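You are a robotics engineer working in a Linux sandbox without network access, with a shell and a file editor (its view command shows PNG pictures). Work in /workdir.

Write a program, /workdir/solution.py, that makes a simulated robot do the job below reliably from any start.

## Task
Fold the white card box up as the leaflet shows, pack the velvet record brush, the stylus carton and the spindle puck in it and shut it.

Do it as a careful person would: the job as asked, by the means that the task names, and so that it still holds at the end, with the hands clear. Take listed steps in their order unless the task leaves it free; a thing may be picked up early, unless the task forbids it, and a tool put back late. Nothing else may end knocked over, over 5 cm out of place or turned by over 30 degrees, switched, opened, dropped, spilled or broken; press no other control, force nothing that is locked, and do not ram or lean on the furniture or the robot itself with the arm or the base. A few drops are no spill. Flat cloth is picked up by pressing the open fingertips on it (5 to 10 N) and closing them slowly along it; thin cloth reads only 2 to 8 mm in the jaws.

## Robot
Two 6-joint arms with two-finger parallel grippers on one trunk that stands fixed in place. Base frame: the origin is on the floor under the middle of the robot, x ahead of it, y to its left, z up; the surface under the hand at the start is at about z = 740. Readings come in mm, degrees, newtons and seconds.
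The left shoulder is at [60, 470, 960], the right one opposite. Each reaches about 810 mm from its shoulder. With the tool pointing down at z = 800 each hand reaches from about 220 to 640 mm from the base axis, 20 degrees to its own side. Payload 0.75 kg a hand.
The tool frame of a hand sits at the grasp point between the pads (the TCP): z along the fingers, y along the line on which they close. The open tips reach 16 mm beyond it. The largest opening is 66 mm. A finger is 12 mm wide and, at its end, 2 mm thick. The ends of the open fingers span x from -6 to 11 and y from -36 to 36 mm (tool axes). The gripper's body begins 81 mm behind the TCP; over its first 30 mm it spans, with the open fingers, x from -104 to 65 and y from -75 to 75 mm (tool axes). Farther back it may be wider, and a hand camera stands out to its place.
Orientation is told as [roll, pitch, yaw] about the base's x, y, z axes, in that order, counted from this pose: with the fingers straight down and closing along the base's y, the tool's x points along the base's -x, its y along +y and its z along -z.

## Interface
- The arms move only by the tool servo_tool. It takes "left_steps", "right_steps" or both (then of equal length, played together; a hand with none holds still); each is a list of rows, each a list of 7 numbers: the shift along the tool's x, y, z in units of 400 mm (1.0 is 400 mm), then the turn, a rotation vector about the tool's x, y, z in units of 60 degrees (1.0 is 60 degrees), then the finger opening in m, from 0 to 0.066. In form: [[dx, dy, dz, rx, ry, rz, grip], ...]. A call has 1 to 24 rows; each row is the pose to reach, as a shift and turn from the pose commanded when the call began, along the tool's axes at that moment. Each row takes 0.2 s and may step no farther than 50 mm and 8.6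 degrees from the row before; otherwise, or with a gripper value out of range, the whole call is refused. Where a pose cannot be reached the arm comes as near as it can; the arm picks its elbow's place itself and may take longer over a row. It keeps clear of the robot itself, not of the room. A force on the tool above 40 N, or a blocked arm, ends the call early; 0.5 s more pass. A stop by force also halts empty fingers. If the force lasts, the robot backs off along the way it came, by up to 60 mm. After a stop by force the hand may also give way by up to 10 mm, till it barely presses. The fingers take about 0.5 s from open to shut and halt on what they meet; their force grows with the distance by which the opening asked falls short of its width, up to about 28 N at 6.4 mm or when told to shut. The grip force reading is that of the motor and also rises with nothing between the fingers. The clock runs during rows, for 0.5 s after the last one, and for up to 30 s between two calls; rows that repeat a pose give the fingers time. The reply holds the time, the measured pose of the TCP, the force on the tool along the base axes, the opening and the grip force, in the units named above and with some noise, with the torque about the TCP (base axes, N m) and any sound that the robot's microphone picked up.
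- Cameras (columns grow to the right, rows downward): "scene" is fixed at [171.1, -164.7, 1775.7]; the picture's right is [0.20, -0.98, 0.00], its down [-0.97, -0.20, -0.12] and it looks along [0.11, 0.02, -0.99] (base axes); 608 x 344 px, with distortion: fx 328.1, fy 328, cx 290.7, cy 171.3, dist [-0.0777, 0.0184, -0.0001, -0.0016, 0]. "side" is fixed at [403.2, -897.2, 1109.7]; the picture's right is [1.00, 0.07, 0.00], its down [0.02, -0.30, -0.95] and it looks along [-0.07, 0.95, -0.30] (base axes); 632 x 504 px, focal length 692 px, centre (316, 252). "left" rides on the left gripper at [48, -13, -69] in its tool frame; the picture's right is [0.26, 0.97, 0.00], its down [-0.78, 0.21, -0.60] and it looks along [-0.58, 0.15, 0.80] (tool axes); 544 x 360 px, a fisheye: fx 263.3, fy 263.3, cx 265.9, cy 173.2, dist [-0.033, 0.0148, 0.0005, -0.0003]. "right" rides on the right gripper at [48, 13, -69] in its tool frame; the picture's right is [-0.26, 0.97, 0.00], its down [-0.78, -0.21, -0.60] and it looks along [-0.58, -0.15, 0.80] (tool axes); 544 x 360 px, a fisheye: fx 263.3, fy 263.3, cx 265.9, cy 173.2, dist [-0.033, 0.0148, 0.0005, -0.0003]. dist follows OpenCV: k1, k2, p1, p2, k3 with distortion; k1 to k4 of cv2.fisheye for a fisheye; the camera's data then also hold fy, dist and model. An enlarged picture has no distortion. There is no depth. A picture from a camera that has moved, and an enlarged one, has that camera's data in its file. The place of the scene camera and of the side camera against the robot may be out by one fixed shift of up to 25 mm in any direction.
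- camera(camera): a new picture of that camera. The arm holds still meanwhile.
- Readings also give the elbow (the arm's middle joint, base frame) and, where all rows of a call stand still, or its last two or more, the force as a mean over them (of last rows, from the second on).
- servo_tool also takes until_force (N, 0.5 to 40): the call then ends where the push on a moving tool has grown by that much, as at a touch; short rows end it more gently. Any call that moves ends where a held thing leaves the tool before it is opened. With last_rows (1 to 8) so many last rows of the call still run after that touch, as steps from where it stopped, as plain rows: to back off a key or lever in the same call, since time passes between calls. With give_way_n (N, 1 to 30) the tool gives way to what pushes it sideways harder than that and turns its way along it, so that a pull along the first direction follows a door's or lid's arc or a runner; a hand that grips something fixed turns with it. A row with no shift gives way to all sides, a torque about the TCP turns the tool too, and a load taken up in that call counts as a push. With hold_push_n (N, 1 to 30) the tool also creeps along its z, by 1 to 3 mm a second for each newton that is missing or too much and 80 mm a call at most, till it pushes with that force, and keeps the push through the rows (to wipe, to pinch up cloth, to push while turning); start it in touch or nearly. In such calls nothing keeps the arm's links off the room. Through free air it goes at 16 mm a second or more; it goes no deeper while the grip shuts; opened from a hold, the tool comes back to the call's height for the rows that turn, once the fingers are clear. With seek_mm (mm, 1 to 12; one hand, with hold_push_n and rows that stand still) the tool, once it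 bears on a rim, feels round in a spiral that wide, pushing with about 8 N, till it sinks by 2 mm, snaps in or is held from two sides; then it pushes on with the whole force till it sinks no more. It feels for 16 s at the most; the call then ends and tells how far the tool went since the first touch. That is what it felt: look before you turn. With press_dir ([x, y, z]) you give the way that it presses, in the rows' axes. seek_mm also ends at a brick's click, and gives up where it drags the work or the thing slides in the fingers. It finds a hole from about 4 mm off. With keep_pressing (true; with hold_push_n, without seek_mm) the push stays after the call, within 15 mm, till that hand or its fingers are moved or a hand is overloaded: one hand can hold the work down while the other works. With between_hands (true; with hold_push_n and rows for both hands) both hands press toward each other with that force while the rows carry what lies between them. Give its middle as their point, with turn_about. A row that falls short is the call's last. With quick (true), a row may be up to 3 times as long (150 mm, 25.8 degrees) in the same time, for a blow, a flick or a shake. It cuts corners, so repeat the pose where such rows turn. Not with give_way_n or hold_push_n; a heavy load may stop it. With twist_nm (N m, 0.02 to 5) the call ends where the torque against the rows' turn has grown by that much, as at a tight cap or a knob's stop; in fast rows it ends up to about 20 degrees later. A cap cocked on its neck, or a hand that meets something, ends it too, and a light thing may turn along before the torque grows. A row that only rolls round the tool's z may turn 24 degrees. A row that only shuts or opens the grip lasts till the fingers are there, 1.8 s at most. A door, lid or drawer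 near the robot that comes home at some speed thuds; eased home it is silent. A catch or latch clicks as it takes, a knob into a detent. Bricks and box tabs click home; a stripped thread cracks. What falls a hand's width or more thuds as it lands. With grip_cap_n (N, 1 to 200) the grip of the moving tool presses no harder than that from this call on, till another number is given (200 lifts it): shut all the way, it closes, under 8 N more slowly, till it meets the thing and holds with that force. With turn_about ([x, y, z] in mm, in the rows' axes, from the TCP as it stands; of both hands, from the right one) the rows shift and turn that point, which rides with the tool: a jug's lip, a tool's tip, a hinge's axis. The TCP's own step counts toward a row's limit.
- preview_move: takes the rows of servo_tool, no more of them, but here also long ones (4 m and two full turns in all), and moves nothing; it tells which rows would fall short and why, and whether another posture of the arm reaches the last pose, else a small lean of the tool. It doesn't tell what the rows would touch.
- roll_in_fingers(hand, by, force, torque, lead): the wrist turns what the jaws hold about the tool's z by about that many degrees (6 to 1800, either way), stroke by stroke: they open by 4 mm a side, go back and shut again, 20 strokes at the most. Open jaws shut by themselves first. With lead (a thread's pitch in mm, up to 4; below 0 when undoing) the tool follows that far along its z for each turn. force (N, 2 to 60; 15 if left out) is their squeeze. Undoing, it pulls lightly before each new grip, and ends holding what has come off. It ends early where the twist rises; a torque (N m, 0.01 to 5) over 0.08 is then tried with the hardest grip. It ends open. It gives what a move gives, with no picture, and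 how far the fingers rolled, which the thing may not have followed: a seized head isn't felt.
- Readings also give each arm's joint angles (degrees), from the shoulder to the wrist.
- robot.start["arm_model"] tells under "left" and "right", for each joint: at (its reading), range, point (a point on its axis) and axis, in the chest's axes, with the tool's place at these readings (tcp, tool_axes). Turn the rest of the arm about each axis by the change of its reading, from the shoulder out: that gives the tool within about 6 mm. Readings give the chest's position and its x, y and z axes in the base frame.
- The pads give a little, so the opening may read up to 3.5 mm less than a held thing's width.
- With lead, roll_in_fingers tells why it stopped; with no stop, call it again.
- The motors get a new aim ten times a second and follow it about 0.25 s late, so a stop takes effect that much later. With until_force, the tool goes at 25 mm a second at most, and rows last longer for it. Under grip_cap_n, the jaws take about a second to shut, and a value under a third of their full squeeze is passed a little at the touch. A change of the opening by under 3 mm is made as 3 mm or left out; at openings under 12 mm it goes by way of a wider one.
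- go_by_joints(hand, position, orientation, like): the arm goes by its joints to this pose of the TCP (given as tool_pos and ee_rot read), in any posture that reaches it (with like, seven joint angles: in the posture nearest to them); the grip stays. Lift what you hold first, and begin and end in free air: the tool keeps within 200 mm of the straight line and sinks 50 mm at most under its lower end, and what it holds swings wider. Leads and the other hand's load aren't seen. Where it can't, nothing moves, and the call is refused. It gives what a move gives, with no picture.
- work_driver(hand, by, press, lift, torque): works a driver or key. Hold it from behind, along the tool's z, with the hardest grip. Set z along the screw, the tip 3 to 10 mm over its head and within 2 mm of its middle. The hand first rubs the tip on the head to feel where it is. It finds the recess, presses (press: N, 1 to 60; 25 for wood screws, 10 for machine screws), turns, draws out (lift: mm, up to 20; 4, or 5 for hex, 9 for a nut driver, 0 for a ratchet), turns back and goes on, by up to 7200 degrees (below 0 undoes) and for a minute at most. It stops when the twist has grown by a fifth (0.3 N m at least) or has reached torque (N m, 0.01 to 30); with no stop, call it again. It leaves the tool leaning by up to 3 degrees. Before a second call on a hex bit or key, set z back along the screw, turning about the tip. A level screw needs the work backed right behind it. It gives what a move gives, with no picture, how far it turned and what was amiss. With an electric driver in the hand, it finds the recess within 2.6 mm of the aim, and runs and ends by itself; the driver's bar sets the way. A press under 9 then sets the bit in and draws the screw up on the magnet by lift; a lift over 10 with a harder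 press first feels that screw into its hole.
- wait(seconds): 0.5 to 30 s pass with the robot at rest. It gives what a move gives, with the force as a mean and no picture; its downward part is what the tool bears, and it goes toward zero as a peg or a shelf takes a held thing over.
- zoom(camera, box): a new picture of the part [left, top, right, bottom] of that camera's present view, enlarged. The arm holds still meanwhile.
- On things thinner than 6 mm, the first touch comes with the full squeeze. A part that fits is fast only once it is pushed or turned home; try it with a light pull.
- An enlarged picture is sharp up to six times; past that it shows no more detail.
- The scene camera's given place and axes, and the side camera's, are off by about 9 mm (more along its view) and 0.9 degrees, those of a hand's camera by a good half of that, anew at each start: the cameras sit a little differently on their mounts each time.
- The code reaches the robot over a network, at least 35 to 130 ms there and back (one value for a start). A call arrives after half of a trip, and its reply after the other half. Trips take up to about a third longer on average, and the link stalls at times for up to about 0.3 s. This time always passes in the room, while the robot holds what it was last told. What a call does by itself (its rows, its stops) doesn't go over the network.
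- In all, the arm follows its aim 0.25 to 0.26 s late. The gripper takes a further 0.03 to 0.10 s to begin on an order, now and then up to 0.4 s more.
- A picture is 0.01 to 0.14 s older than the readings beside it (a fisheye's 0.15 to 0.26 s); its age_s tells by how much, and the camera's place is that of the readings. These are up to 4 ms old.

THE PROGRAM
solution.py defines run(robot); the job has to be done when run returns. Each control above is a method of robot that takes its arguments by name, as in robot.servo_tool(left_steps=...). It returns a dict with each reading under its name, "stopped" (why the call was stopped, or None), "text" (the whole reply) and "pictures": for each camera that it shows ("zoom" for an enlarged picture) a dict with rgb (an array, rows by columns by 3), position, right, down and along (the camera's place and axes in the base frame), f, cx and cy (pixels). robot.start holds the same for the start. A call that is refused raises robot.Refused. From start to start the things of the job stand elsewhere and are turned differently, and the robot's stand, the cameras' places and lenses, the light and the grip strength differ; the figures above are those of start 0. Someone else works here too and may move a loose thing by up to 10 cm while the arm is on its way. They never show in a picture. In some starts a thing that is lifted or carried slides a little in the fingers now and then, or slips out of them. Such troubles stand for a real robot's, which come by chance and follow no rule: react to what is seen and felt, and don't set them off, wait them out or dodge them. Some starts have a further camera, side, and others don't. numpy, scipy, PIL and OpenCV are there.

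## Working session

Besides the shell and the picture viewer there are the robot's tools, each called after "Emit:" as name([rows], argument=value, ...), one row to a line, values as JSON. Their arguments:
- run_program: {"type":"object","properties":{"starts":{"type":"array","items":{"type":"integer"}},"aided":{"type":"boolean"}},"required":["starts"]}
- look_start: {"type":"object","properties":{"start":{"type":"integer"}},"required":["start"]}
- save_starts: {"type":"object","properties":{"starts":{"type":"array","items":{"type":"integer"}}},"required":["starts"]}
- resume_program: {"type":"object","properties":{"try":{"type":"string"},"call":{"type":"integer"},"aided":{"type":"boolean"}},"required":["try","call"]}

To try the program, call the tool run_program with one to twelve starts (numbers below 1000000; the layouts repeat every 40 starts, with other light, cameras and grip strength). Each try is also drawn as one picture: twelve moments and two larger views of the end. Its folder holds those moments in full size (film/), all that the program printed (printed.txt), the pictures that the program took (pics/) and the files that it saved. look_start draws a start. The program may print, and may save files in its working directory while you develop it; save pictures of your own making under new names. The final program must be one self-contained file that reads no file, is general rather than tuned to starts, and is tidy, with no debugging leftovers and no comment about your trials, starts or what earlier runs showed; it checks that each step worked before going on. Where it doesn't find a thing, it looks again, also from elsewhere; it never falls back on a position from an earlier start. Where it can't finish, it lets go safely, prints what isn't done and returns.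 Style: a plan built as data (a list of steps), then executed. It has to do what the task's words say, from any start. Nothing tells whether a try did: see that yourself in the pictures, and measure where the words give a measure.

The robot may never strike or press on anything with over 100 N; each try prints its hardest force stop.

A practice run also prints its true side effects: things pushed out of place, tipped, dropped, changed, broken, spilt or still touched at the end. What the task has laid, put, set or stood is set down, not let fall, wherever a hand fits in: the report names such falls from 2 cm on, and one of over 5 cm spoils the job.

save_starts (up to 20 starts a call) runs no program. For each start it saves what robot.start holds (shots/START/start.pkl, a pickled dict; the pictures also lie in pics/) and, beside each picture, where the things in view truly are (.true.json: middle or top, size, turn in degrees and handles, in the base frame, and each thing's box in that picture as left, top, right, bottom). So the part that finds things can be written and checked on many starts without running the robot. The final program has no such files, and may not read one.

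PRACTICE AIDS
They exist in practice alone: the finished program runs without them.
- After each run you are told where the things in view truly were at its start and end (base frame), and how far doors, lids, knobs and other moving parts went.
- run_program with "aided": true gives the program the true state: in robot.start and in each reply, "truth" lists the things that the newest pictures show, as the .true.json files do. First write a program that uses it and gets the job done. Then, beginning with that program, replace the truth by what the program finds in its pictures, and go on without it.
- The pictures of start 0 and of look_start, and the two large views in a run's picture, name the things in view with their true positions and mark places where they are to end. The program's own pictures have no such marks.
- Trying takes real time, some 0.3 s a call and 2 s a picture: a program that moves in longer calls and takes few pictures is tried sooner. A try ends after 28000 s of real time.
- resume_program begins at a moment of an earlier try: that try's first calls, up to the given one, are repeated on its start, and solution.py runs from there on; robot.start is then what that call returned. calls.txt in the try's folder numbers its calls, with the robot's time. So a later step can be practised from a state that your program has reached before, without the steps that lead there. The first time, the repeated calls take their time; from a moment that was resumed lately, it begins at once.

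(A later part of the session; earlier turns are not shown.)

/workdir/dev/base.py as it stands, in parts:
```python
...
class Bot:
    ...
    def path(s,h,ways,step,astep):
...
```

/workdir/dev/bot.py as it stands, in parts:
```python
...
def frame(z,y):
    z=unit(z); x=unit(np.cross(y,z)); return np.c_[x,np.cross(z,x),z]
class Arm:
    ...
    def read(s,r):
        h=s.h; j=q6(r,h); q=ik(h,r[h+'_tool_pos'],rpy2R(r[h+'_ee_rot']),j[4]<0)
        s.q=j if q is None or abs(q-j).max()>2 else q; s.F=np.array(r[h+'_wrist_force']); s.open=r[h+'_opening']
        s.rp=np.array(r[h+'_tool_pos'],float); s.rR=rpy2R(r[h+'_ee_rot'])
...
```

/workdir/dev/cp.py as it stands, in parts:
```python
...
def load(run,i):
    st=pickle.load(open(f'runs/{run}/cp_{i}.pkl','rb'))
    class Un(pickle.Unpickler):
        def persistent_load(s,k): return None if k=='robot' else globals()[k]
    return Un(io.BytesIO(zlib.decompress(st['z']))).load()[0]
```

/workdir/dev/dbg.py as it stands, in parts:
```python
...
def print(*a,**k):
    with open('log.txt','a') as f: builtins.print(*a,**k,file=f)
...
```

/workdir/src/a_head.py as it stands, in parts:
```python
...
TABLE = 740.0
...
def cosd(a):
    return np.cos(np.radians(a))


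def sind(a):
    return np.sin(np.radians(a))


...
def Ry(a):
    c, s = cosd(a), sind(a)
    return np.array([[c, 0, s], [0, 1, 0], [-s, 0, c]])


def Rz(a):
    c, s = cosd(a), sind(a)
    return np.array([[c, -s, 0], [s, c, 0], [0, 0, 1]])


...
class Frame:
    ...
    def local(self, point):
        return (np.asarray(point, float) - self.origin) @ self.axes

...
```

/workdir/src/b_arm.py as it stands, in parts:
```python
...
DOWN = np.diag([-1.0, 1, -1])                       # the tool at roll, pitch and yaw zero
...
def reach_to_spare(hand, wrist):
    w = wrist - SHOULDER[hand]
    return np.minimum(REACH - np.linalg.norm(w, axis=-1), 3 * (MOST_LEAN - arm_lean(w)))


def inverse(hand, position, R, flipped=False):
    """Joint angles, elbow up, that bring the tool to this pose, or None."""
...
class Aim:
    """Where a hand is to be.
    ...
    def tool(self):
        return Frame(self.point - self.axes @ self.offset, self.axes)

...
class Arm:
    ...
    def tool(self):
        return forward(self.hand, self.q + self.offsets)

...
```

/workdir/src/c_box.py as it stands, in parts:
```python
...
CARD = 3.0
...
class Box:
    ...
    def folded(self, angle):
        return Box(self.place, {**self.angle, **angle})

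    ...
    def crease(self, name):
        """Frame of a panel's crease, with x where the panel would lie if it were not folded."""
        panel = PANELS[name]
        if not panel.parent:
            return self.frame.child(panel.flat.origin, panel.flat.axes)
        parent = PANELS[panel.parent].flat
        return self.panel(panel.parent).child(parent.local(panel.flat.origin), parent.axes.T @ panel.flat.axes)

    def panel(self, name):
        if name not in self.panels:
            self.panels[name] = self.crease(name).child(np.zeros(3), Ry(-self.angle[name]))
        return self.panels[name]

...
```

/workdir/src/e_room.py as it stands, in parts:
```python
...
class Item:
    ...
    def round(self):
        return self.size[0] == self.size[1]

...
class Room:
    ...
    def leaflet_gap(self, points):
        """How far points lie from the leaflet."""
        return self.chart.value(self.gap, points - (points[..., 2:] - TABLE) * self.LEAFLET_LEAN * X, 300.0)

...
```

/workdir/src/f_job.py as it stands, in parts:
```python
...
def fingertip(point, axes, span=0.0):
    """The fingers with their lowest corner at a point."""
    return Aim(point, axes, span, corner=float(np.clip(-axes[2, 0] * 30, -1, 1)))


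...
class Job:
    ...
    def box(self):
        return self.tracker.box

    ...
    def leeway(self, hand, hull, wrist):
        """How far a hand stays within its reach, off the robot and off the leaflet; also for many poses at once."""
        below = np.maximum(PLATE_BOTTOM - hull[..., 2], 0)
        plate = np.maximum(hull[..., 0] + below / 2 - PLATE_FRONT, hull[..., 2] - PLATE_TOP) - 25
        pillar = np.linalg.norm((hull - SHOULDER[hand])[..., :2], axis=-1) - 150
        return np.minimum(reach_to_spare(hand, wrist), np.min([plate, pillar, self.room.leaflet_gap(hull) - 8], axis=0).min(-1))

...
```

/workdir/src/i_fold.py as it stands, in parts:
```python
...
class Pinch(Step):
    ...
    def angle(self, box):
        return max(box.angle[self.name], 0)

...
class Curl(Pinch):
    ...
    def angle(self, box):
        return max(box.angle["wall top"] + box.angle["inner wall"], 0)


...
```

```bash
cd /workdir && cat src/b_arm.py; cat dev/dbg.py dev/cp.py
```

```text
# ---------------------------------------------------------------- the arms

SHOULDER = {"left": np.array([60.0, 470, 960]), "right": np.array([60.0, -470, 960])}
JOINT_SIGN = {"left": np.array([-1.0, 1, 1, -1, 1, -1]), "right": np.ones(6)}
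UPPER_ARM, FOREARM, WRIST, ELBOW_BEND = 305.9, 300.0, 199.7, 11.2
JOINT_RANGE = np.array([[-175, 175], [-104, 70], [2, 178], [-175, 175], [-105, 126], [-175, 175.0]])
STIFFNESS = np.array([2.6, 4, 6, 2.7, 2.4, 2])      # N m per degree
DOWN = np.diag([-1.0, 1, -1])                       # the tool at roll, pitch and yaw zero
FLANGE = Ry(90)
TIP = np.array([3.5, 0, 17])                        # middle of the fingers' ends, tool frame
TIP_HALF_WIDTH = 5.0
WIDE = 66.0
REACH = 598.0                                       # of the wrist from the shoulder
MOST_LEAN = 75.5                                    # of the upper arm
PLATE_FRONT, PLATE_BOTTOM, PLATE_TOP = 180.0, 783.0, 833.0      # the plate that carries the arms
HAND_BODY = np.array([(x, side * y, z) for side in (1, -1) for x, y, z in
                      [(20, 75, -81), (-20, 75, -81), (-104, 30, -81), (-125, 30, -130), (68, 30, -62)]], float)


def chain(hand, q):
    """Tool position, tool axes, and a point and the axis of each joint."""
    q = np.asarray(q, float) * JOINT_SIGN[hand]
    shoulder = SHOULDER[hand]
    upper = Rz(q[0]) @ Ry(q[1] + ELBOW_BEND)
    elbow = shoulder + upper[:, 2] * UPPER_ARM
    fore = upper @ Ry(q[2] - ELBOW_BEND - 90)
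    wrist = elbow + fore[:, 0] * FOREARM
    rolled = fore @ Rx(q[3])
    bent = rolled @ Ry(q[4])
    R = bent @ Rx(q[5]) @ FLANGE
    points = np.array([shoulder, shoulder, elbow, wrist, wrist, wrist])
    axes = np.array([Z, upper[:, 1], upper[:, 1], fore[:, 0], rolled[:, 1], bent[:, 0]])
    return wrist + R[:, 2] * WRIST, R, points, axes * JOINT_SIGN[hand][:, None]


def forward(hand, q):
    return Frame(*chain(hand, q)[:2])


def arm_lean(w):
    """How far the upper arm leans forward when the wrist lies at w from the shoulder."""
    d = np.linalg.norm(w, axis=-1)
    return np.degrees(np.arccos(w[..., 2] / d)
                      - np.arccos(np.minimum((UPPER_ARM ** 2 + d * d - FOREARM ** 2) / (2 * UPPER_ARM * d), 1)))


def reach_to_spare(hand, wrist):
    w = wrist - SHOULDER[hand]
    return np.minimum(REACH - np.linalg.norm(w, axis=-1), 3 * (MOST_LEAN - arm_lean(w)))


def inverse(hand, position, R, flipped=False):
    """Joint angles, elbow up, that bring the tool to this pose, or None."""
    w = position - R[:, 2] * WRIST - SHOULDER[hand]
    d = np.linalg.norm(w)
    if not 60 < d < UPPER_ARM + FOREARM - 1:
        return None
    waist, lean = np.degrees(np.arctan2(w[1], w[0])), arm_lean(w)
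    bend = 180 - np.degrees(np.arccos((UPPER_ARM ** 2 + FOREARM ** 2 - d * d) / (2 * UPPER_ARM * FOREARM)))
    M = (Rz(waist) @ Ry(lean + bend - 90)).T @ R @ FLANGE.T
    s = -1 if flipped else 1
    wrist = np.degrees([np.arctan2(s * M[1, 0], -s * M[2, 0]), s * np.arccos(np.clip(M[0, 0], -1, 1)),
                        np.arctan2(s * M[0, 1], s * M[0, 2])])
    return np.r_[waist, lean - ELBOW_BEND, bend + ELBOW_BEND, wrist] * JOINT_SIGN[hand]


def joint_torques(hand, q, point, force):
    """Torques (N m) with which the joints exert a force at a point."""
    _, _, points, axes = chain(hand, q)
    return np.cross(axes, point - points) @ force / 1000


def own_weight(hand, q):
    """Torques (N m) that the arm's weight puts on its joints."""
    _, R, points, axes = chain(hand, q)
    shoulder, elbow, wrist = points[1:4]
    torques = np.zeros(6)
    for at, mass, joints in (((shoulder + elbow) / 2, 0.8, 2), ((elbow + wrist) / 2, 0.7, 3),
                             (wrist + R[:, 2] * 80, 0.9, 6)):
        torques[:joints] -= 9.81e-3 * mass * np.cross(axes, at - points)[:joints, 2]
    return torques


class Slack:
    """How far each soft joint trails its command, by friction and by sag; learnt from free moves."""

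    def __init__(self):
        self.terms = np.array([[0.16, 0, 0, 0], [0.55, 0.095, -0.19, 0], [0.25, 0.08, -0.13, 0],
                               [0.2, 0.1, -0.3, 0], [0.26, 0.1, -0.35, 0], [0.18, 0, 0, 0]])
        spread = np.array([[0.04, 0, 0, 0.03], [0.1, 0.015, 0.02, 0.1], [0.07, 0.015, 0.08, 0.15],
                           [0.03, 0.05, 0.1, 0.03], [0.04, 0.05, 0.1, 0.04], [0.03, 0, 0, 0.02]])
        self.doubt = [np.diag(row ** 2) for row in spread]

    @staticmethod
    def causes(way, weight, load):
        return np.c_[way, way * abs(load), weight, np.ones(6)]

    def __call__(self, way, weight, load):
        return (self.terms * self.causes(way, weight, load)).sum(1)

    def learn(self, joints, way, weight, trail):
        causes = self.causes(way, weight, weight)
        for j in joints:
            gain = self.doubt[j] @ causes[j] / (causes[j] @ self.doubt[j] @ causes[j] + 0.2 ** 2)
            self.terms[j] += gain * np.clip(trail[j] - self.terms[j] @ causes[j], -0.8, 0.8)
            self.doubt[j] -= np.outer(gain, causes[j] @ self.doubt[j])


@dataclass
class Aim:
    """Where a hand is to be.

    point is where the end of one finger (finger: +1 or -1 along the tool's y) or the middle between
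    them (0) is to lie, corner which of its corners (+1 or -1 along the tool's x; 0: its middle).
    span is the distance between the fingers, grip the opening asked for, push the force to exert.
    """
    point: np.ndarray
    axes: np.ndarray
    span: float = 0.0
    finger: float = 0.0
    corner: float = 0.0
    grip: float = None
    push: tuple = (0.0, 0.0, 0.0)

    @property
    def offset(self):
        return TIP + [self.corner * TIP_HALF_WIDTH, self.finger * self.span / 2, 0]

    @property
    def tool(self):
        return Frame(self.point - self.axes @ self.offset, self.axes)

    @property
    def wrist(self):
        return self.tool(0, 0, -WRIST)

    @property
    def opening(self):
        return self.span if self.grip is None else self.grip

    @property
    def hull(self):
        """The outermost points of the hand."""
        tips = [TIP + [0, side * (self.span / 2 + 1.3), 0] for side in (1, -1)]
        return self.tool(np.vstack([tips, HAND_BODY]))

    def gap(self, points):
        """How far the nearest of some points lies outside the hand."""
        x, y, z = self.tool.local(points).T
        y, back = abs(y), TIP[2] - z
        fingers = [-back, back - 98, self.span / 2 - y, 0.9 * (y - self.span / 2 - 1.3 - 0.45 * back),
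                   x - np.minimum(8.5 + 0.31 * back, 28), np.maximum(-1.5 - 0.58 * back, -38) - x]
        rail = [98 - back, y - 75, abs(x) - 30]
        block = [98 - back, y - 45, x - 65, -125 - x]
        camera = [72 - back, y - 35, abs(x - 50) - 22]
        return min(np.max(part, axis=0).min(initial=999) for part in (fingers, rail, block, camera))

    def moved(self, shift, **changes):
        return replace(self, point=self.point + shift, **changes)

    def seen_as(self, other):
        """The same pose, told by the point of the hand that the other aim uses."""
        same = replace(self, finger=other.finger, corner=other.corner)
        return replace(same, point=self.tool(same.offset))

    def toward(self, other, t):
        start = self.seen_as(other)

        def mix(a, b):
            return np.asarray(a) * (1 - t) + np.asarray(b) * t

        return replace(other, point=mix(start.point, other.point), span=mix(self.span, other.span),
                       axes=self.axes @ turn(turn_of(self.axes.T @ other.axes) * t),
                       grip=mix(self.opening, other.opening), push=mix(self.push, other.push))


class Arm:
    """One arm: its readings, its calibration and what it was last told."""

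    def __init__(self, hand, reply):
        self.hand = hand
        self.offsets = np.zeros(6)      # true joint angles less the readings
        self.mount = np.zeros(6)        # shift and turn of the hand's camera from its nominal place
        self.slack = Slack()
        self.bias = np.zeros(6)         # what the slack misses at this place
        self.way = np.zeros(6)          # the way each joint last moved
        self.lead = np.zeros(6)         # how far the command runs ahead to exert a push
        self.adrift = True              # whether the commanded pose is known only roughly
        self.read(reply)
        self.aim, self.goal, self.sent = self.now(), self.q, self.q

    def read(self, reply):
        hand = self.hand
        coarse = np.array(reply[hand + "_joint angles"], float)[[0, 1, 3, 4, 5, 6]]
        R = Rotation.from_euler("xyz", reply[hand + "_ee_rot"], degrees=True).as_matrix() @ DOWN
        fine = inverse(hand, np.array(reply[hand + "_tool_pos"], float), R, coarse[4] < 0)
        self.q = coarse if fine is None or abs(fine - coarse).max() > 2 else fine
        self.force = np.array(reply[hand + "_wrist_force"], float)
        self.opening = reply[hand + "_opening"]
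        self.squeeze = reply[hand + "_finger_force"]

    def halted(self):
        """Take it that the robot has told the arm to stay where it is."""
        weight = own_weight(self.hand, self.q)
        self.sent, self.adrift = self.q + 0.7 * self.slack(np.zeros(6), weight, weight), True

    def rebase(self):
        """Take the measured pose as the aim."""
        self.goal = self.q.copy()
        self.lead, self.way, self.bias = np.zeros((3, 6))
        self.aim = replace(self.now(), grip=self.aim.opening)

    @property
    def tool(self):
        return forward(self.hand, self.q + self.offsets)

    def now(self, like=None):
        """The measured pose as an aim."""
        aim = Aim(self.tool(TIP), self.tool.axes, self.opening)
        return aim if like is None else aim.seen_as(like)

    def bodies(self):
        """The corners of convex bodies that enclose the upper arm, the forearm and the hand."""
        cube = 45 * np.array(list(product((-1, 1), repeat=3)))
        shoulder, elbow, wrist = (joint + cube for joint in chain(self.hand, self.q + self.offsets)[2][1:4])
        return [np.vstack(ends) for ends in ((shoulder, elbow), (elbow, wrist), (wrist, self.now().hull))]

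    def solve(self, aim):
        """Joint readings at which the hand is at the aim, or None."""
        q = inverse(self.hand, aim.tool.origin, aim.axes)
        if q is None:
            return None
        q = q - self.offsets
        return q if ((q > JOINT_RANGE[:, 0] + 4) & (q < JOINT_RANGE[:, 1] - 4)).all() else None

    def command(self, q, aim):
        """Joint angles to ask for so that the soft joints come to rest at q and exert the aim's push."""
        effort = joint_torques(self.hand, q + self.offsets, aim.point, np.asarray(aim.push))
        lead, weight = effort / STIFFNESS, own_weight(self.hand, q)
        self.way = np.clip(self.way + (q + lead - self.goal - self.lead) / 0.12, -1, 1)
        self.goal, self.lead, self.aim = q, lead, aim
        return q + lead + self.slack(self.way, weight, weight - effort) - self.bias

    def adopt(self):
        """Take the place where the hand has come to rest as its aim, and leave the command as it is."""
        self.aim = replace(self.now(self.aim), span=self.aim.span, grip=self.aim.grip, push=self.aim.push)
        self.bias += self.q - self.goal
        self.goal = self.q.copy()

    def line(self, aims, step, swing, start=None):
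        """Straight stretches through the aims, as (joint angles, aim) for each row."""
        path, last = [], start or self.aim
        for aim in aims:
            n = max(np.linalg.norm(aim.point - last.seen_as(aim).point) / step,
                    np.linalg.norm(turn_of(last.axes.T @ aim.axes)) / swing,
                    np.linalg.norm(np.subtract(aim.push, last.push)) / 6, abs(aim.span - last.span) / 14, 1)
            n = int(np.ceil(n - 1e-6))
            path += [last.toward(aim, i / n) for i in range(1, n)] + [aim]
            last = aim
        path = [(self.solve(aim), aim) for aim in path]
        if any(q is None for q, _ in path):
            raise Trouble(f"the {self.hand} hand does not reach {aims[-1].point.round()}")
        return path

    def sweep(self, start, aim):
        """Like line(), but straight in the joints' angles."""
        first, last = self.solve(start), self.solve(aim)
        if first is None or last is None:
            raise Trouble(f"the {self.hand} hand does not reach {aim.point.round()}")
        n = int(np.ceil(max(abs(last - first) @ [1 / 4.5, 1 / 4.5, 1 / 7.5, 1 / 14, 1 / 14, 1 / 14], 1)))
        return [(first + (last - first) * i / n, aim) for i in range(1, n + 1)]

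    def lifted(self, aim, height):
        """The aim raised to at least this height, and drawn in as far as the arm's reach asks."""
        aim = aim.moved(Z * max(height - aim.point[2], 0), push=np.zeros(3))
        shifts = np.arange(150)[:, None] * unit(SHOULDER[self.hand] - aim.wrist)
        return aim.moved(shifts[np.argmax(reach_to_spare(self.hand, aim.wrist + shifts) > -2)])

    def rows(self, path):
        """Commanded joint angles and openings for a path, in steps that a row may take."""
        out, last = [], self.sent
        for q, aim in path:
            q = self.command(q, aim)
            a, b = forward(self.hand, last), forward(self.hand, q)
            n = int(max(np.linalg.norm(b.origin - a.origin) / 42,
                        np.linalg.norm(turn_of(a.axes.T @ b.axes)) / 7.5)) + 1
            out += [(last + (q - last) * i / n, aim.opening) for i in range(1, n + 1)]
            last = q
        return out

    def steps(self, rows):
        """Rows as servo_tool takes them: shifts and turns from the pose last commanded."""
        start, steps = forward(self.hand, self.sent), []
        for self.sent, opening in rows:
            tool = forward(self.hand, self.sent)
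            steps.append([*start.local(tool.origin) / 400, *turn_of(start.axes.T @ tool.axes) / 60,
                          np.clip(opening, 0, WIDE) / 1000])
        return np.array(steps).tolist()


class Arms:
    """Moves the two arms along aims."""

    def __init__(self, robot):
        self.robot = robot
        self.arm = {hand: Arm(hand, robot.start) for hand in HANDS}
        self.heard = ""

    def __getitem__(self, hand):
        return self.arm[hand]

    def take(self, reply):
        self.heard += str(reply.get("heard", ""))
        for arm in self.arm.values():
            arm.read(reply)

    def wait(self, seconds):
        self.take(self.robot.wait(seconds=seconds))

    def anchor(self, hand):
        """Command an absolute pose close by, from which the relative rows can be reckoned."""
        arm = self.arm[hand]
        tool = forward(hand, arm.q)
        position = tool.origin + 4 * unit(SHOULDER[hand] - tool.origin)
        angles = Rotation.from_matrix(tool.axes @ DOWN).as_euler("xyz", degrees=True)
        self.take(self.robot.go_by_joints(hand=hand, position=position.tolist(), orientation=angles.tolist()))
        arm.rebase()
        arm.sent = inverse(hand, position, tool.axes, arm.q[4] < 0)
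        arm.adrift = False

    def play(self, paths, rest=1, carrying=False, **options):
        """Run the hands' paths, stretched to the same length, and rest for some rows at their ends.

        The robot halts both hands when card slips from between the fingers; unless they carry something, they go on.
        """
        count = max(map(len, paths.values()))
        rows = {hand: self.arm[hand].rows([path[i * len(path) // count] for i in range(count)] + path[-1:] * rest)
                for hand, path in paths.items()}
        count, first, halts = max(map(len, rows.values())), 0, 0
        while first < count:
            last = min(first + 24, count)
            steps = {hand + "_steps": self.arm[hand].steps([own[min(i, len(own) - 1)] for i in range(first, last)])
                     for hand, own in rows.items()}
            reply = self.robot.servo_tool(**steps, **options)
            self.take(reply)
            fault = reply["stopped"] or next((key for key in reply if "out of reach" in key), None)
            if not fault:
                first, options = last, {}
                continue
            slip = re.search(r"row (\d+).*left the tool", fault)
            halts += 1
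            for hand, arm in self.arm.items():
                if any(arm.aim.push):
                    rows.setdefault(hand, [(arm.sent, arm.aim.opening)])
                arm.halted()
            if carrying or not slip or halts > 3:
                for arm in self.arm.values():
                    arm.rebase()
                raise Trouble(fault)
            first, options = max(first + int(slip[1]) - 2, 0), {}

    def move(self, hand, *aims, step=25.0, swing=6.0, **options):
        self.play({hand: self.arm[hand].line(aims, step, swing)}, **options)

    def move_both(self, aims, step, **options):
        """Straight moves of the hands, each through its own aims, that begin and end together."""
        self.play({hand: self.arm[hand].line(own, step, 3.0) for hand, own in aims.items()}, **options)

    def stay(self, hand, rows=2, **options):
        arm = self.arm[hand]
        self.play({hand: [(arm.goal, arm.aim)]}, rows - 1, **options)

    def fly(self, hand, path):
        """A long move through free air, from which the joints' slack is learnt."""
        arm = self.arm[hand]
        arm.bias[:] = 0
        before = path[-2][0] if len(path) > 1 else arm.goal
        self.play({hand: path}, 2)
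        if not arm.adrift:
            moving = np.flatnonzero(abs(arm.goal - before) > 0.12)
            arm.slack.learn(moving, arm.way, own_weight(hand, arm.q), arm.sent - arm.q)

    def settle(self, hand):
        """Nudge the joints if the hand has come to rest well off its aim."""
        arm = self.arm[hand]
        for _ in range(2):
            if np.linalg.norm((arm.tool(TIP) - arm.aim.tool(TIP)) * [1, 1, 0.7]) < 2.5:
                return
            error = arm.goal - arm.q
            off = abs(error) > [0.06, 0.06, 0.08, 0.15, 0.15, 0.3]
            arm.bias -= np.where(off, error, 0) * np.where(np.sign(error) != np.sign(arm.way), 0.5, 0.8)
            arm.way = np.where(off, np.sign(error), arm.way)
            self.stay(hand)


# ======== DEV ========
import builtins, pickle, json, time, io, sys, base64, zlib
np.set_printoptions(precision=1,suppress=True,linewidth=200)
def print(*a,**k):
    with open('log.txt','a') as f: builtins.print(*a,**k,file=f)
SHORT={'right side':'RS','left side':'LS','right front ear':'RFE','left front ear':'LFE','right back ear':'RBE','left back ear':'LBE','front wall':'FW','wall top':'WT','inner wall':'IW','back wall':'BW','lid':'LID','right lid wing':'RW','left lid wing':'LW','lid flap':'FL'}
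LONG={'RW':'right wing','LW':'left wing','FL':'flap',**{v:k for k,v in SHORT.items() if v not in('RW','LW','FL')}}
ABBR={v:k for k,v in LONG.items()}
TRUTH={}; SHOWN={}; G=dict(job=None,t=0,rec=[],keep=True)
def tru(r):
    for t in r.get('truth',[]):
        n=t['name'].replace('white card box ','')
        if n in SHORT: TRUTH[SHORT[n]]=t['now']
        elif n=='white card box': TRUTH['box']=tuple(int(v) for v in (*t['centre'],t['yaw'],t['tilt']))
        elif 'centre' in t: TRUTH[n.split()[-1]]=tuple(int(v) for v in (*t['centre'],t['yaw'],t['tilt']))
def news():
    new={k:v for k,v in TRUTH.items() if (max(abs(np.subtract(v,SHOWN.get(k,0)))[:3])>1 if isinstance(v,tuple) else abs(v-SHOWN.get(k,0))>.9)}
    SHOWN.update(new); return ' '.join(f'{k}={v}'.replace(' ','') for k,v in new.items())
def caller():
    f=sys._getframe(2); o=[]
    while f and f.f_code.co_name not in('run','carry_out'):
        if f.f_code.co_name not in('play','move','move_both','fly','stay','g','w','<listcomp>','dev_play','split_play'): o.append(f'{f.f_code.co_name}:{f.f_lineno}')
        f=f.f_back
    return '<'.join(o[:2])
class Counted:
    def __init__(s,robot,n=0): s.r=robot; s.n=n; s.start=robot.start; s.Refused=robot.Refused
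    def __getattr__(s,k):
        if k in('r','n'): raise AttributeError(k)
        f=getattr(s.r,k)
        def g(**kw):
            out=f(**kw); s.n+=1; tru(out); G['t']=out.get('time_s',G['t'])
            for key in out:
                if key=='heard' or 'out of reach' in key or (key=='stopped' and out[key]): print('!!',key,str(out[key])[:200])
            return out
        return g
_play=Arms.play
def dev_play(s,paths,*a,**k):
    try: _play(s,paths,*a,**k)
    finally:
        F=G['job'].box.frame
        for h in paths:
            m=s[h]; n=m.now(m.aim); print(f"  {s.robot.n} {caller()} {h[0]}",F.local(n.point),'e',F.axes.T@(n.point-m.aim.point),'F',(F.axes.T@m.force).round().astype(int),f'o{m.opening}/{m.squeeze}',news())
Arms.play=dev_play
_match=Job.match
def dev_match(s,views,ranges,searches,*a):
    if G['keep']: G['rec'].append(dict(n=s.robot.n,state=s.tracker.state.copy(),doubt=s.tracker.doubt.copy(),views=[(v.camera,v.lens,v.q) for v in views],behind=[v.behind_arms.astype(bool) if v.camera=='scene' else None for v in views],args=(ranges,searches,*a),truth=dict(TRUTH)))
    ok=_match(s,views,ranges,searches,*a); b=s.box; T=s.tracker
    o=f"* {s.robot.n} {caller()} {'+'.join(v.camera[0] for v in views)} {'ok' if ok else 'FAIL'} {G['fit']} at {b.place}"
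    if 'box' in TRUTH: o+=f" d{b.place-np.array(TRUTH['box'])[[0,1,3]]}"
    for n in CREASES:
        t=TRUTH.get(ABBR[n],b.angle[n])
        if any(n in g for g in ranges) or abs(t-b.angle[n])>2: o+=f" {ABBR[n]}={b.angle[n]:.0f}({t-b.angle[n]:+.0f}~{T.spread(n)[0]:.1f})"
    print(o); return ok
Job.match=dev_match
Tracker.spread=lambda s,n: np.sqrt(s.doubt.diagonal()[s.SLOT[n]])
_fit=Tracker.fit
def dev_fit(s,*a):
    p,ok,b=_fit(s,*a); G['fit']=f'{ok[b].sum()}/{b.sum()}'; return p,ok,b
Tracker.fit=dev_fit
class Pk(pickle.Pickler):
    def persistent_id(s,o):
        if isinstance(o,Counted): return 'robot'
        n=getattr(o,'__name__',None)
        if isinstance(n,str) and globals().get(n) is o: return n
def checkpoint(job,name):
    b=io.BytesIO(); room=job.room
    if room: room.chart.rgb=room.chart.points=room.chart.pale=room.chart.seen=None; room.gap=room.gap.round()
    Pk(b).dump((job,dict(TRUTH))); open(f'cp_{name}.pkl','wb').write(pickle.dumps(dict(n=job.robot.n,z=zlib.compress(b.getvalue()))))
def start(robot):
    tru(robot.start)
    if STATE is None: job=Job(Counted(robot))
    else:
        st=pickle.loads(base64.b64decode(STATE)); r=Counted(robot,st['n'])
        class Un(pickle.Unpickler):
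            def persistent_load(s,k): return r if k=='robot' else globals()[k]
        job,t=Un(io.BytesIO(zlib.decompress(st['z']))).load(); TRUTH.update(t); tru(robot.start); news()
    G['job']=job; return job
_notice=notice
def notice(job,item,view,*a):
    ok=_notice(job,item,view,*a); t=TRUTH.get(item.name.split()[-1]); p=item.place
    print(f"+ {job.robot.n} {caller()} {view.camera[0]} {item.name.split()[-1]}",(p,item.level,t and np.r_[p[:2]-t[:2],wrap(p[2]-t[3],180)]) if ok else 'not seen'); return ok
_best=best_station
_slide=slide
def slide(job,target): print('> slide',job.box.place,'->',target); _slide(job,target)
_cg=choose_grip
def choose_grip(*a):
    t=time.time(); g,tg=_cg(*a); print('> grip',g.item.name,g.turned,g.roll,g.pitch,g.item.place,'->',tg,f'{time.time()-t:.1f}s'); return g,tg
def dump(): pickle.dump(G['rec'],open('rec.pkl','wb'))
# load a checkpoint offline: job=load('089_start49',15)
exec(open('dev/off.py').read())
import io,zlib
def load(run,i):
    st=pickle.load(open(f'runs/{run}/cp_{i}.pkl','rb'))
    class Un(pickle.Unpickler):
        def persistent_load(s,k): return None if k=='robot' else globals()[k]
    return Un(io.BytesIO(zlib.decompress(st['z']))).load()[0]
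```

```bash
cd /workdir && cat dev/go.py dev/sub.py dev/off.py dev/pv.py; grep -n "def leaflet_gap" -A14 src/e_room.py; grep -n "def scan" -A48 src/d_eye.py; ls runs/115_start552; tail -75 runs/115_start552/log.txt | cut -c1-170 | head -5
```

```text
import traceback
def run(robot):
    job=start(robot); first=G.get('first',0)
    try:
        if STATE is None: job.recover()
        elif STALE:
            job.arms.take(robot.start); job.robot.n=STALE
            for m in job.arms.arm.values(): m.aim=m.now(); m.halted(); m.rebase()
            job.recover(); job.look_again(PLAN[job.next].ranges)
        for i,step in enumerate(PLAN):
            if i<getattr(job,'next',0): continue
            if i>LAST: break
            print(f'#### {i} {step.title} call {job.robot.n} t={G["t"]}')
            ok=carry_out(job,step)
            if not ok: print('#### FAILED',i); break
            job.next=i+1; checkpoint(job,str(i))
        else:
            job.recover(); job.go_home(); job.arms.wait(5); job.shoot('scene'); print('#### ALL DONE',news(),TRUTH)
    except Exception: print(traceback.format_exc()[-1500:])
    finally: dump()
def sub(f,a,b):
    f='/workdir/'+f; s=open(f).read(); assert s.count(a)==1,(f,a,s.count(a)); open(f,'w').write(s.replace(a,b))
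# offline helpers
import glob,pickle,json,time,sys
for f in sorted(glob.glob('src/*.py')): exec(open(f).read())
np.set_printoptions(precision=2,suppress=True,linewidth=200)
def overlay(T,view,box=None,scale=2,win=3):
    box=box or T.box; r=Rims(view,box); o=cv2.resize(np.clip(view.rgb,0,255).astype(np.uint8)[:,:,::-1],None,fx=scale,fy=scale)
    off,found=view.nearest_edges(r.pixels,r.normals,win)
    for p,d,f in zip(r.pixels,off,found): cv2.circle(o,tuple(map(int,(p+.5)*scale)),1,(0,200,0) if f and abs(d)<1.3 else (0,0,255),-1)
    return o
def grid(I,cols,out='pics/a.png'):
    H=max(i.shape[0] for i in I); W=max(i.shape[1] for i in I); I=[cv2.copyMakeBorder(i,0,H-i.shape[0],0,W-i.shape[1],0) for i in I]
    while len(I)%cols: I.append(I[0]*0)
    cv2.imwrite(out,np.vstack([np.hstack(I[k:k+cols]) for k in range(0,len(I),cols)]))
def qof(r,h): return Arm(h,r).q
def loadpic(f):
    d=json.load(open(f+'.json')); d=d.get('camera',d) if isinstance(d.get('camera'),dict) else d
    d['rgb']=cv2.imread(f+'.png')[:,:,::-1].copy(); return d
def q_from_cam(h,pic):
    s=1 if h=='left' else -1
    M=Rotation.from_matrix(np.array([[s*.256,-.7756,-.577],[.9667,s*.2054,s*.153],[0,-.5968,.8024]])).as_matrix()
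    R=np.array([pic[k] for k in('right','down','along')]).T@M.T; R=Rotation.from_matrix(R).as_matrix()
    return inverse(h,np.array(pic['position'])-R@[47.8,-s*12.8,-69.2],R)
# python3 dev/pv.py RUN cols name...  -> pics/a.png
import sys,cv2,numpy as np,json
run,cols=sys.argv[1],int(sys.argv[2]); I=[]
for n in sys.argv[3:]:
    i=cv2.imread(f'runs/{run}/pics/{n}.png'); i=cv2.resize(i,(408,270)); cv2.putText(i,n,(5,262),0,.6,(0,255,255),2); I.append(i)
while len(I)%cols: I.append(I[0]*0)
cv2.imwrite('pics/a.png',np.vstack([np.hstack(I[k:k+cols]) for k in range(0,len(I),cols)]))
138:    def leaflet_gap(self, points):
139-        """How far points lie from the leaflet."""
140-        return self.chart.value(self.gap, points - (points[..., 2:] - TABLE) * self.LEAFLET_LEAN * X, 300.0)
141-
142-    def edge_gap(self, points):
143-        """How far points lie inside the table's edges."""
144-        return np.minimum(points[..., 0] - self.near, points[..., 1] - self.right)
145-
227:    def scan(self, views, ranges):
228-        """Try the angles of some creases together over their ranges, and expect those that fit best."""
229-        box, names = self.box, carried_by(*ranges)
230-        for view in views:
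231-            self.aim_view(view)
232-
233-        def folds(angles):
234-            """The two creases round the narrow wall top cannot be told apart, and are tried as one."""
235-            folds = dict(zip(ranges, angles))
236-            return {**folds, "inner wall": folds["wall top"]} if "wall top" in folds else folds
237-
238-        def score(angles, names, cell=1):
239-            """How much edge the panels explain; the rims within one cell of a picture count as one."""
240-            total = 0.0
241-            for view in views:
242-                rims = Rims(view, box.folded(folds(angles)), names)
243-                _, cells, counts = np.unique((rims.pixels // cell) @ [1, 4096], return_inverse=True, return_counts=True)
244-                total += ((view.agreement(rims.pixels, rims.normals, 1.5) - 0.12) / counts[cells]).sum()
245-            return total
246-
247-        step = 2.0 if len(ranges) == 1 else 3.0
248-        grid = product(*(np.arange(low, high + 1, step / (1 + (name == "wall top"))) for name, (low, high) in ranges.items()))
249-        rivals = []
250-        for angles in sorted(grid, key=lambda angles: -score(angles, names)):
251-            if len(rivals) < 5 and all(abs(np.subtract(angles, rival)).max() > 14 for rival in rivals):
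252-                rivals.append(angles)
253-        rivals.append([np.clip(box.angle[name], *limits) for name, limits in ranges.items()])
254-        for name, angle in folds(max(rivals, key=lambda angles: score(angles, PANELS, 8))).items():
255-            self.expect(name, angle, 4.0)
256-
257-    def fit(self, views, windows=(7, 4, 3, 3)):
258-        """Fit the model to the edges in the views. Returns the panels of the rim points, which fit and which are bold."""
259-        n, count = len(self.state), len(views)
260-        prior = np.r_[self.state, np.zeros(6 * count)]
261-        known = block_diag(np.linalg.inv(self.doubt), np.diag(np.tile(self.JITTER ** -2, count)))
262-        state = prior.copy()
263-        for window in windows:
264-            box, parts = self.box, []
265-            for k, view in enumerate(views):
266-                own = n + 6 * k + np.arange(6)
267-                motions = self.aim_view(view, state[own])
268-                rims = Rims(view, box)
269-                offset, found = view.nearest_edges(rims.pixels, rims.normals, window)
270-                pull = np.stack([((view.pixels(rims.points + axis) - rims.pixels) * rims.normals).sum(1)
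271-                                 for axis in np.eye(3)], 1)
272-                wrench = np.c_[pull, np.cross(rims.points, pull)]
273-                slope = np.zeros((len(offset), len(state)))
274-                slope[:, self.SLOT[view.camera]] = -wrench @ motions.T
275-                slope[:, own] = -wrench @ motions[-6:].T
calls.txt
cp_0.pkl
cp_1.pkl
cp_10.pkl
cp_11.pkl
cp_12.pkl
cp_13.pkl
cp_14.pkl
cp_15.pkl
cp_16.pkl
cp_17.pkl
cp_18.pkl
cp_19.pkl
cp_2.pkl
cp_3.pkl
cp_4.pkl
cp_5.pkl
cp_6.pkl
cp_7.pkl
cp_8.pkl
cp_9.pkl
film
film.png
log.txt
pics
printed.txt
rec.pkl
solution.py
  745 travel:1277<hover:1286 r [ 129.2 -274.5   84.6] e [-1.3 -1.3 -0.4] F [-12  -6   0] o65.9/0.0 
+ 746 sight:1483<pick_up:1556 r carton (array([ 514., -269.,   90.]), np.float64(0.0), array([-7.,  0., -1.]))
  747 travel:1277<pick_up:1561 r [ 129.7 -262.1   26. ] e [-0.1  0.6 -1. ] F [1 1 4] o58.1/0.0 
  748 pick_up:1563<move_item:1587 r [ 129.4 -262.     4.7] e [-0.4  0.7 -0.3] F [3 2 3] o58.1/0.0 
  749 pick_up:1566<move_item:1587 r [ 128.  -262.5    2.3] e [-1.8  0.2 -2.7] F [ 1 -2  6] o37.4/6.8 
```

```bash
cd /workdir && cat > dev/t50.py <<'EOF'
exec(open('dev/cp.py').read())
def waxes(frame,sx,t,cam):
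    z=np.array([-sind(t),-sx*cosd(t),0]); x=cam*np.array([cosd(t),-sx*sind(t),0])
    return frame.axes@np.c_[x,np.cross(z,x),z]
for run in ('115_start552','115_start150'):
    job=load(run,15); box=job.box.folded({'right wing':0,'left wing':0,'flap':17}); print(run,box.place,box.angle['back wall'],box.angle['lid'],load(run,11).box.place)
    def rep(tag,h,a):
        q=inverse(h,a.tool.origin,a.axes); print(tag,None if q is None else q.round(),'lee %.0f reach %.0f'%(job.leeway(h,a.hull,a.wrist),reach_to_spare(h,a.wrist)),box.frame.local(a.point).round())
    for name,sx in(('right wing',1),('left wing',-1)):
        for cam in(1,-1):
            for a in(0,65,130):
                P=box.folded({name:a}).panel(name); rep(f'{name} cam{cam} {a}','left',Aim(P(30,sx*22,0),waxes(P,sx,18,cam),3))
        P=box.crease(name); rep(f'{name} V','left',Aim(P(-30,sx*22,5),waxes(P,sx,22,-1),13)); rep(f'{name} V0','left',Aim(P(30,sx*22,5),waxes(P,sx,22,-1),60))
    for y in(-20,0,20,40):
        for hd,l in((80,-22),(-100,22)): rep(f'hold {y} {hd}','right',fingertip(box.frame(0,y,CARD),box.frame.axes@Rz(hd)@Ry(l)@DOWN))
    for w,l,f in((43,35,17),(41,28,55),(36,22,55),(26,4,105),(30,10,105),(22,8,105)):
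        P=box.folded({'back wall':w,'lid':l,'flap':f}).panel('flap'); rep(f'flap {w} {l} {f}','left',Aim(P(25,0,0),P.axes@np.array([[0,0,-1],[1,0,0],[0,-1,0]]),3))
EOF
python3 dev/t50.py
```

```text
115_start552 [402.7    1.68  -3.82] 41.50869436876606 37.36127166992584 [374.79  29.07  -7.05]
right wing cam1 0 None lee -24 reach -24 [112. 144. 150.]
right wing cam1 65 None lee -23 reach -23 [ 95. 117. 155.]
right wing cam1 130 [ 44.  35.  67. -10.  71.  94.] lee 62 reach 62 [ 63. 121. 154.]
right wing cam-1 0 None lee -33 reach -30 [112. 144. 150.]
right wing cam-1 65 None lee -28 reach -28 [ 95. 117. 155.]
right wing cam-1 130 [ 45.  36.  67. -10.  71. -85.] lee 62 reach 62 [ 63. 121. 154.]
right wing V [ 31.  53.  38.  20. 103.  28.] lee 9 reach 9 [ 52. 139. 151.]
right wing V0 None lee -46 reach -44 [112. 139. 151.]
left wing cam1 0 [ 57.   3. 120. -13.  38.  63.] lee 80 reach 184 [-112.  144.  150.]
left wing cam1 65 [ 58.  18.  95. -10.  67. 123.] lee 104 reach 138 [-95. 117. 155.]
left wing cam1 130 [ 47.  29.  78.   6.  83. 171.] lee 93 reach 93 [-63. 121. 154.]
left wing cam-1 0 [  58.    3.  121.  -13.   38. -115.] lee 85 reach 185 [-112.  144.  150.]
left wing cam-1 65 [ 58.  19.  94. -10.  67. -56.] lee 109 reach 136 [-95. 117. 155.]
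left wing cam-1 130 [47. 30. 76.  6. 84. -9.] lee 87 reach 87 [-63. 121. 154.]
left wing V [  52.    9.  114.  -16.   36. -118.] lee 77 reach 167 [-52. 139. 151.]
left wing V0 [  60.    3.  122.  -21.   36. -106.] lee 77 reach 185 [-112.  139.  151.]
hold -20 80 [ 50.  46.  80.  17.  35. -39.] lee 54 reach 54 [  0. -20.   3.]
hold -20 -100 [ 49.  46.  82.  18.  34. 140.] lee 56 reach 56 [  0. -20.   3.]
hold 0 80 [ 51.  49.  74.  15.  38. -36.] lee 46 reach 46 [0. 0. 3.]
hold 0 -100 [ 51.  48.  76.  16.  36. 143.] lee 48 reach 48 [0. 0. 3.]
hold 20 80 [ 52.  52.  68.  14.  40. -33.] lee 37 reach 37 [-0. 20.  3.]
hold 20 -100 [ 52.  51.  70.  14.  39. 146.] lee 39 reach 39 [-0. 20.  3.]
hold 40 80 [ 53.  55.  61.  12.  44. -30.] lee 27 reach 27 [-0. 40.  3.]
hold 40 -100 [ 53.  54.  64.  13.  42. 149.] lee 30 reach 30 [-0. 40.  3.]
flap 43 35 17 [44. 27. 68. -4. 88. 40.] lee 65 reach 65 [ -0. 150. 213.]
flap 41 28 55 [ 51.  44.  48. -24. 112.  43.] lee 24 reach 24 [ -0. 163. 201.]
flap 36 22 55 [ 45.  32.  69. -17.  94.  42.] lee 69 reach 69 [ -0. 196. 186.]
flap 26 4 105 [ 47.  42.  73. -31.  97.  48.] lee 66 reach 66 [ -0. 245. 120.]
flap 30 10 105 [ 50.  49.  61. -37. 111.  46.] lee 45 reach 45 [ -0. 225. 141.]
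flap 22 8 105 [ 47.  42.  74. -31.  97.  49.] lee 66 reach 66 [ -0. 247. 116.]
115_start150 [401.04  -3.14  -0.76] 41.66176138463838 36.7495733938228 [389.88   8.98   2.84]
right wing cam1 0 None lee -11 reach -11 [112. 144. 150.]
right wing cam1 65 None lee -15 reach -15 [ 95. 118. 155.]
right wing cam1 130 [ 44.  34.  69. -10.  71.  98.] lee 67 reach 67 [ 63. 122. 154.]
right wing cam-1 0 None lee -47 reach -17 [112. 144. 150.]
right wing cam-1 65 None lee -21 reach -21 [ 95. 118. 155.]
right wing cam-1 130 [ 45.  35.  68. -10.  71. -81.] lee 66 reach 66 [ 63. 122. 154.]
right wing V [32. 49. 46. 21. 98. 29.] lee 3 reach 21 [ 52. 139. 151.]
right wing V0 None lee -59 reach -31 [112. 139. 151.]
left wing cam1 0 [ 59.   4. 119. -15.  39.  71.] lee 80 reach 182 [-112.  144.  150.]
left wing cam1 65 [ 59.  19.  94. -10.  68. 128.] lee 100 reach 137 [-95. 118. 155.]
left wing cam1 130 [ 48.  28.  79.   7.  82. 175.] lee 96 reach 96 [-63. 122. 154.]
left wing cam-1 0 [  61.    3.  120.  -16.   39. -108.] lee 85 reach 183 [-112.  144.  150.]
left wing cam-1 65 [ 60.  20.  93. -10.  68. -52.] lee 100 reach 134 [-95. 118. 155.]
left wing cam-1 130 [48. 30. 77.  7. 83. -5.] lee 90 reach 90 [-63. 122. 154.]
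left wing V [  55.    9.  114.  -19.   37. -111.] lee 76 reach 166 [-52. 139. 151.]
left wing V0 [ 63.   4. 121. -24.  38. -99.] lee 76 reach 182 [-112.  139.  151.]
hold -20 80 [ 49.  46.  81.  19.  36. -44.] lee 55 reach 55 [  0. -20.   3.]
hold -20 -100 [ 49.  45.  83.  20.  35. 135.] lee 57 reach 57 [  0. -20.   3.]
hold 0 80 [ 50.  48.  75.  17.  38. -41.] lee 48 reach 48 [0. 0. 3.]
hold 0 -100 [ 50.  48.  77.  18.  37. 138.] lee 50 reach 50 [0. 0. 3.]
hold 20 80 [ 52.  51.  70.  15.  40. -38.] lee 39 reach 39 [-0. 20.  3.]
hold 20 -100 [ 51.  51.  72.  16.  39. 141.] lee 41 reach 41 [-0. 20.  3.]
hold 40 80 [ 53.  54.  63.  14.  43. -35.] lee 29 reach 29 [-0. 40.  3.]
hold 40 -100 [ 53.  54.  66.  15.  42. 144.] lee 32 reach 32 [-0. 40.  3.]
flap 43 35 17 [45. 27. 69. -4. 87. 44.] lee 68 reach 68 [ -0. 150. 213.]
flap 41 28 55 [ 51.  45.  48. -23. 114.  46.] lee 23 reach 23 [ -0. 163. 201.]
flap 36 22 55 [ 46.  31.  70. -16.  95.  46.] lee 71 reach 71 [ -0. 196. 186.]
flap 26 4 105 [ 48.  42.  74. -29.  99.  52.] lee 67 reach 67 [ -0. 245. 120.]
flap 30 10 105 [ 51.  49.  61. -35. 113.  49.] lee 45 reach 45 [ -0. 225. 141.]
flap 22 8 105 [ 48.  42.  74. -29.  98.  52.] lee 67 reach 67 [ -0. 247. 116.]
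```

```bash
cd /workdir && python3 - <<'EOF'
import json,glob
for f in sorted(glob.glob('shots/*/pics/*scene.true.json'))[:3]+glob.glob('shots/150/pics/*scene.true.json')+glob.glob('shots/30/pics/*scene.true.json'):
    d=json.load(open(f)); d=d if isinstance(d,list) else d.get('things',d)
    print(f,[t for t in d if 'leaf' in t['name'] or 'instr' in t['name']])
EOF
sed -n 88,145p src/e_room.py; cat > dev/t51.py <<'EOF'
exec(open('dev/cp.py').read())
import os
for d in sorted(glob.glob('runs/11[15]_*'))+sorted(glob.glob('runs/105_*')):
    try:
        j=load(os.path.basename(d),11); print(d,j.box.place.round(),'near',round(j.room.near),'leaf',[int(j.room.leaflet_gap(np.array([600.,y,TABLE]))) for y in(100,160,220)])
    except Exception as e: print(d,type(e))
EOF
python3 dev/t51.py
```

```text
shots/0/pics/000_scene.true.json []
shots/1/pics/000_scene.true.json []
shots/10/pics/000_scene.true.json []
shots/150/pics/000_scene.true.json [{'name': 'box leaflet', 'centre': [624.0, 148.0, 873.0], 'size': [420.0, 193.0, 265.0], 'yaw': -99.0, 'tilt': 0, 'foot_top_z': [740.0, 1005.0], 'box': [122, 102, 215, 295]}]
        return best


def make_items():
    return [Item("velvet record brush", (90, 30, 20), gold_lettering, (62, 8, 20), 10, (0, 20, 0)),
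            Item("stylus carton", (52, 38, 18), green_card, (54, 40, 9), 6, (-30, -36, 90)),
            Item("spindle puck", (38, 38, 17), red_plastic, (40, 39, 9), 10, (30, -36, 90))]


class Room:
    """The table's near and right edges, from a view of the table, and the leaflet on it, from a view of its front."""

    LEAFLET_LEAN = 0.5              # how far the leaflet falls back for each mm of height

    @staticmethod
    def charted(view, box):
        """A chart of the table, and the part of it that neither the arms nor the blank cover."""
        chart = Chart(view, (150, -600), (900, 650), 0, 3.0)
        rays = unit(chart.points - view.frame.origin).reshape(-1, 3)
        blank = np.isfinite(box.strike(view.frame.origin, rays)[0]).reshape(chart.seen.shape)
        return chart, cv2.erode((chart.seen & ~blank).astype(np.uint8), chart.disc(22)) > 0

    def __init__(self, view, front, box):
        chart, free = self.charted(view, box)
        x, y = chart.points[:, 0, 0], chart.points[0, :, 1]
        tone = blurred(np.log(chart.rgb + 10), 1.0)

        def edge(axis, along, start, band):
            """The first straight line, longer than any item, from a start on down an axis, or where the view ends."""
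            steep = (abs(np.gradient(tone, axis=axis)).max(2) > 0.022) & free
            thick = cv2.dilate(steep.astype(np.uint8), np.rot90(np.ones((3, 1)), axis))
            long = cv2.morphologyEx(thick, cv2.MORPH_OPEN, np.rot90(np.ones((1, 41)), axis)) > 0
            seen = (free & band).sum(1 - axis)
            lines = ((steep & long & band).sum(1 - axis) > 0.45 * seen) | (seen < 15)
            return along[lines & (along < start)].max(initial=along[0])

        self.right = edge(1, y, min(box.place[1] - 250, -150), (abs(x - 480) < 180)[:, None])
        self.near = edge(0, x, min(box.place[0] - 40, 340), ((y > self.right + 20) & (y < 400))[None, :])
        chart, free = self.charted(front, box)
        table = np.median(chart.pale[(abs(x - 470) < 130)[:, None] & (y > self.right) & (y < 0) & free])
        paper = (chart.pale > (table + 0.75) / 2) & free & (x > 440)[:, None] & (y > self.right + 30)
        paper = cv2.morphologyEx(paper.astype(np.uint8), cv2.MORPH_CLOSE, chart.disc(15))
        paper = cv2.morphologyEx(paper, cv2.MORPH_OPEN, chart.disc(45))
        for contour in cv2.findContours(paper, cv2.RETR_EXTERNAL, cv2.CHAIN_APPROX_SIMPLE)[0]:
            ahead = contour[:, 0, 1] < contour[:, 0, 1].min() + 170 / chart.cell
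            cv2.fillConvexPoly(paper, cv2.convexHull(contour[ahead]), 1)
        paper = np.maximum.accumulate(paper, axis=0)
        outside, inside = (cv2.distanceTransform(mask, cv2.DIST_L2, 5) for mask in (1 - paper, paper))
        self.chart, self.gap = chart, np.minimum(outside - inside, 300) * chart.cell

    def leaflet_gap(self, points):
        """How far points lie from the leaflet."""
        return self.chart.value(self.gap, points - (points[..., 2:] - TABLE) * self.LEAFLET_LEAN * X, 300.0)

    def edge_gap(self, points):
        """How far points lie inside the table's edges."""
        return np.minimum(points[..., 0] - self.near, points[..., 1] - self.right)

runs/111_start150 <class 'TypeError'>
runs/111_start209 <class 'TypeError'>
runs/111_start229 <class 'TypeError'>
runs/111_start239 <class 'TypeError'>
runs/111_start270 <class 'TypeError'>
runs/111_start289 <class 'TypeError'>
runs/111_start329 <class 'TypeError'>
runs/111_start350 <class 'TypeError'>
runs/111_start449 <class 'TypeError'>
runs/111_start70 <class 'TypeError'>
runs/115_start150 <class 'TypeError'>
runs/115_start350 <class 'TypeError'>
runs/115_start549 <class 'TypeError'>
runs/115_start550 <class 'TypeError'>
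runs/115_start552 <class 'TypeError'>
runs/115_start559 <class 'TypeError'>
runs/115_start566 <class 'TypeError'>
runs/115_start569 <class 'TypeError'>
runs/105_start30 <class 'TypeError'>
runs/105_start37 <class 'TypeError'>
runs/105_start39 <class 'TypeError'>
runs/105_start69 <class 'TypeError'>
runs/105_start70 <class 'FileNotFoundError'>
runs/105_start72 <class 'TypeError'>
runs/105_start77 <class 'TypeError'>
runs/105_start79 <class 'TypeError'>
```

View /workdir/start0/pics/000_side.png

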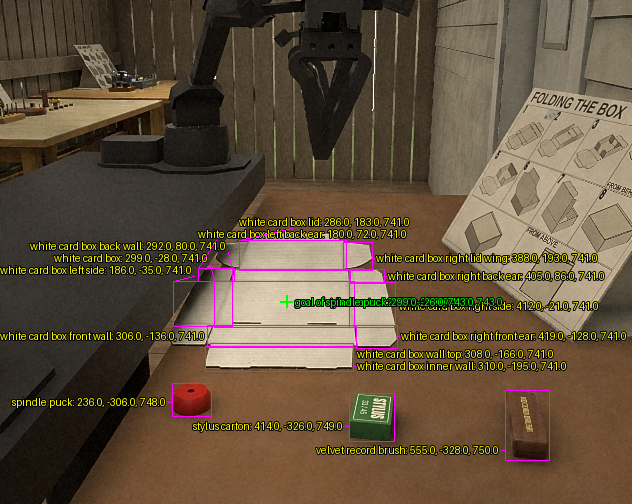

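```bash
cd /workdir && cat > dev/t51.py <<'EOF'
exec(open('dev/cp.py').read())
import os
seen={}
for d in sorted(glob.glob('runs/*_start*')):
    if not os.path.exists(d+'/cp_11.pkl'): continue
    try:
        j=load(os.path.basename(d),11); seen[int(d.split('start')[1])%40]=(d[5:],j.box.place.round(),'near',round(j.room.near),'leaf',(500+j.room.leaflet_gap(np.array([[500.,y,TABLE] for y in(100,160,220)]))).round())
    except Exception as e: pass
for k in sorted(seen): print(k,*seen[k])
EOF
python3 dev/t51.py
```

```text
0 097_start160 [406.  -6.   3.] near 192 leaf [587. 570. 556.]
1 093_start121 [413.   5.   2.] near 228 leaf [676. 662. 649.]
2 097_start162 [410.   1.   0.] near 201 leaf [636. 636. 636.]
3 093_start123 [409.  -0.   1.] near 231 leaf [639. 642. 642.]
4 097_start164 [411.   4.   2.] near 198 leaf [630. 627. 624.]
5 093_start125 [413.   1.   2.] near 237 leaf [687. 679. 672.]
6 115_start566 [407. -25.   2.] near 198 leaf [590. 575. 560.]
7 093_start127 [414.   3.   2.] near 207 leaf [639. 639. 639.]
8 097_start168 [400.   5.   4.] near 201 leaf [543. 540. 537.]
9 115_start569 [404.   7.   1.] near 210 leaf [581. 571. 561.]
10 094_start130 [412.   2.   3.] near 210 leaf [600. 594. 588.]
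11 096_start131 [414.   5.   2.] near 285 leaf [647. 662. 678.]
12 097_start172 [409.   9.   1.] near 207 leaf [570. 567. 564.]
13 097_start173 [402.  13.   0.] near 195 leaf [561. 561. 561.]
14 094_start134 [411.   3.   2.] near 285 leaf [743. 747. 750.]
15 094_start135 [411.   3.   2.] near 291 leaf [723. 717. 712.]
16 097_start176 [411.   8.   1.] near 201 leaf [567. 575. 583.]
17 094_start137 [406.  -3.   3.] near 189 leaf [588. 572. 556.]
18 097_start178 [404.  10.   2.] near 213 leaf [558. 558. 558.]
19 094_start139 [407.   4.   1.] near 210 leaf [616. 605. 595.]
20 103_start20 [411.   5.   2.] near 237 leaf [609. 609. 609.]
25 103_start25 [413.   5.   3.] near 207 leaf [603. 605. 606.]
29 115_start549 [429.   1.  11.] near 201 leaf [534. 534. 537.]
30 115_start550 [392.  10.   3.] near 201 leaf [516. 525. 534.]
32 115_start552 [375.  29.  -7.] near 198 leaf [533. 550. 566.]
37 105_start77 [413.   3.   2.] near 234 leaf [632. 639. 648.]
39 115_start559 [415.   4.   2.] near 228 leaf [702. 699. 695.]
```

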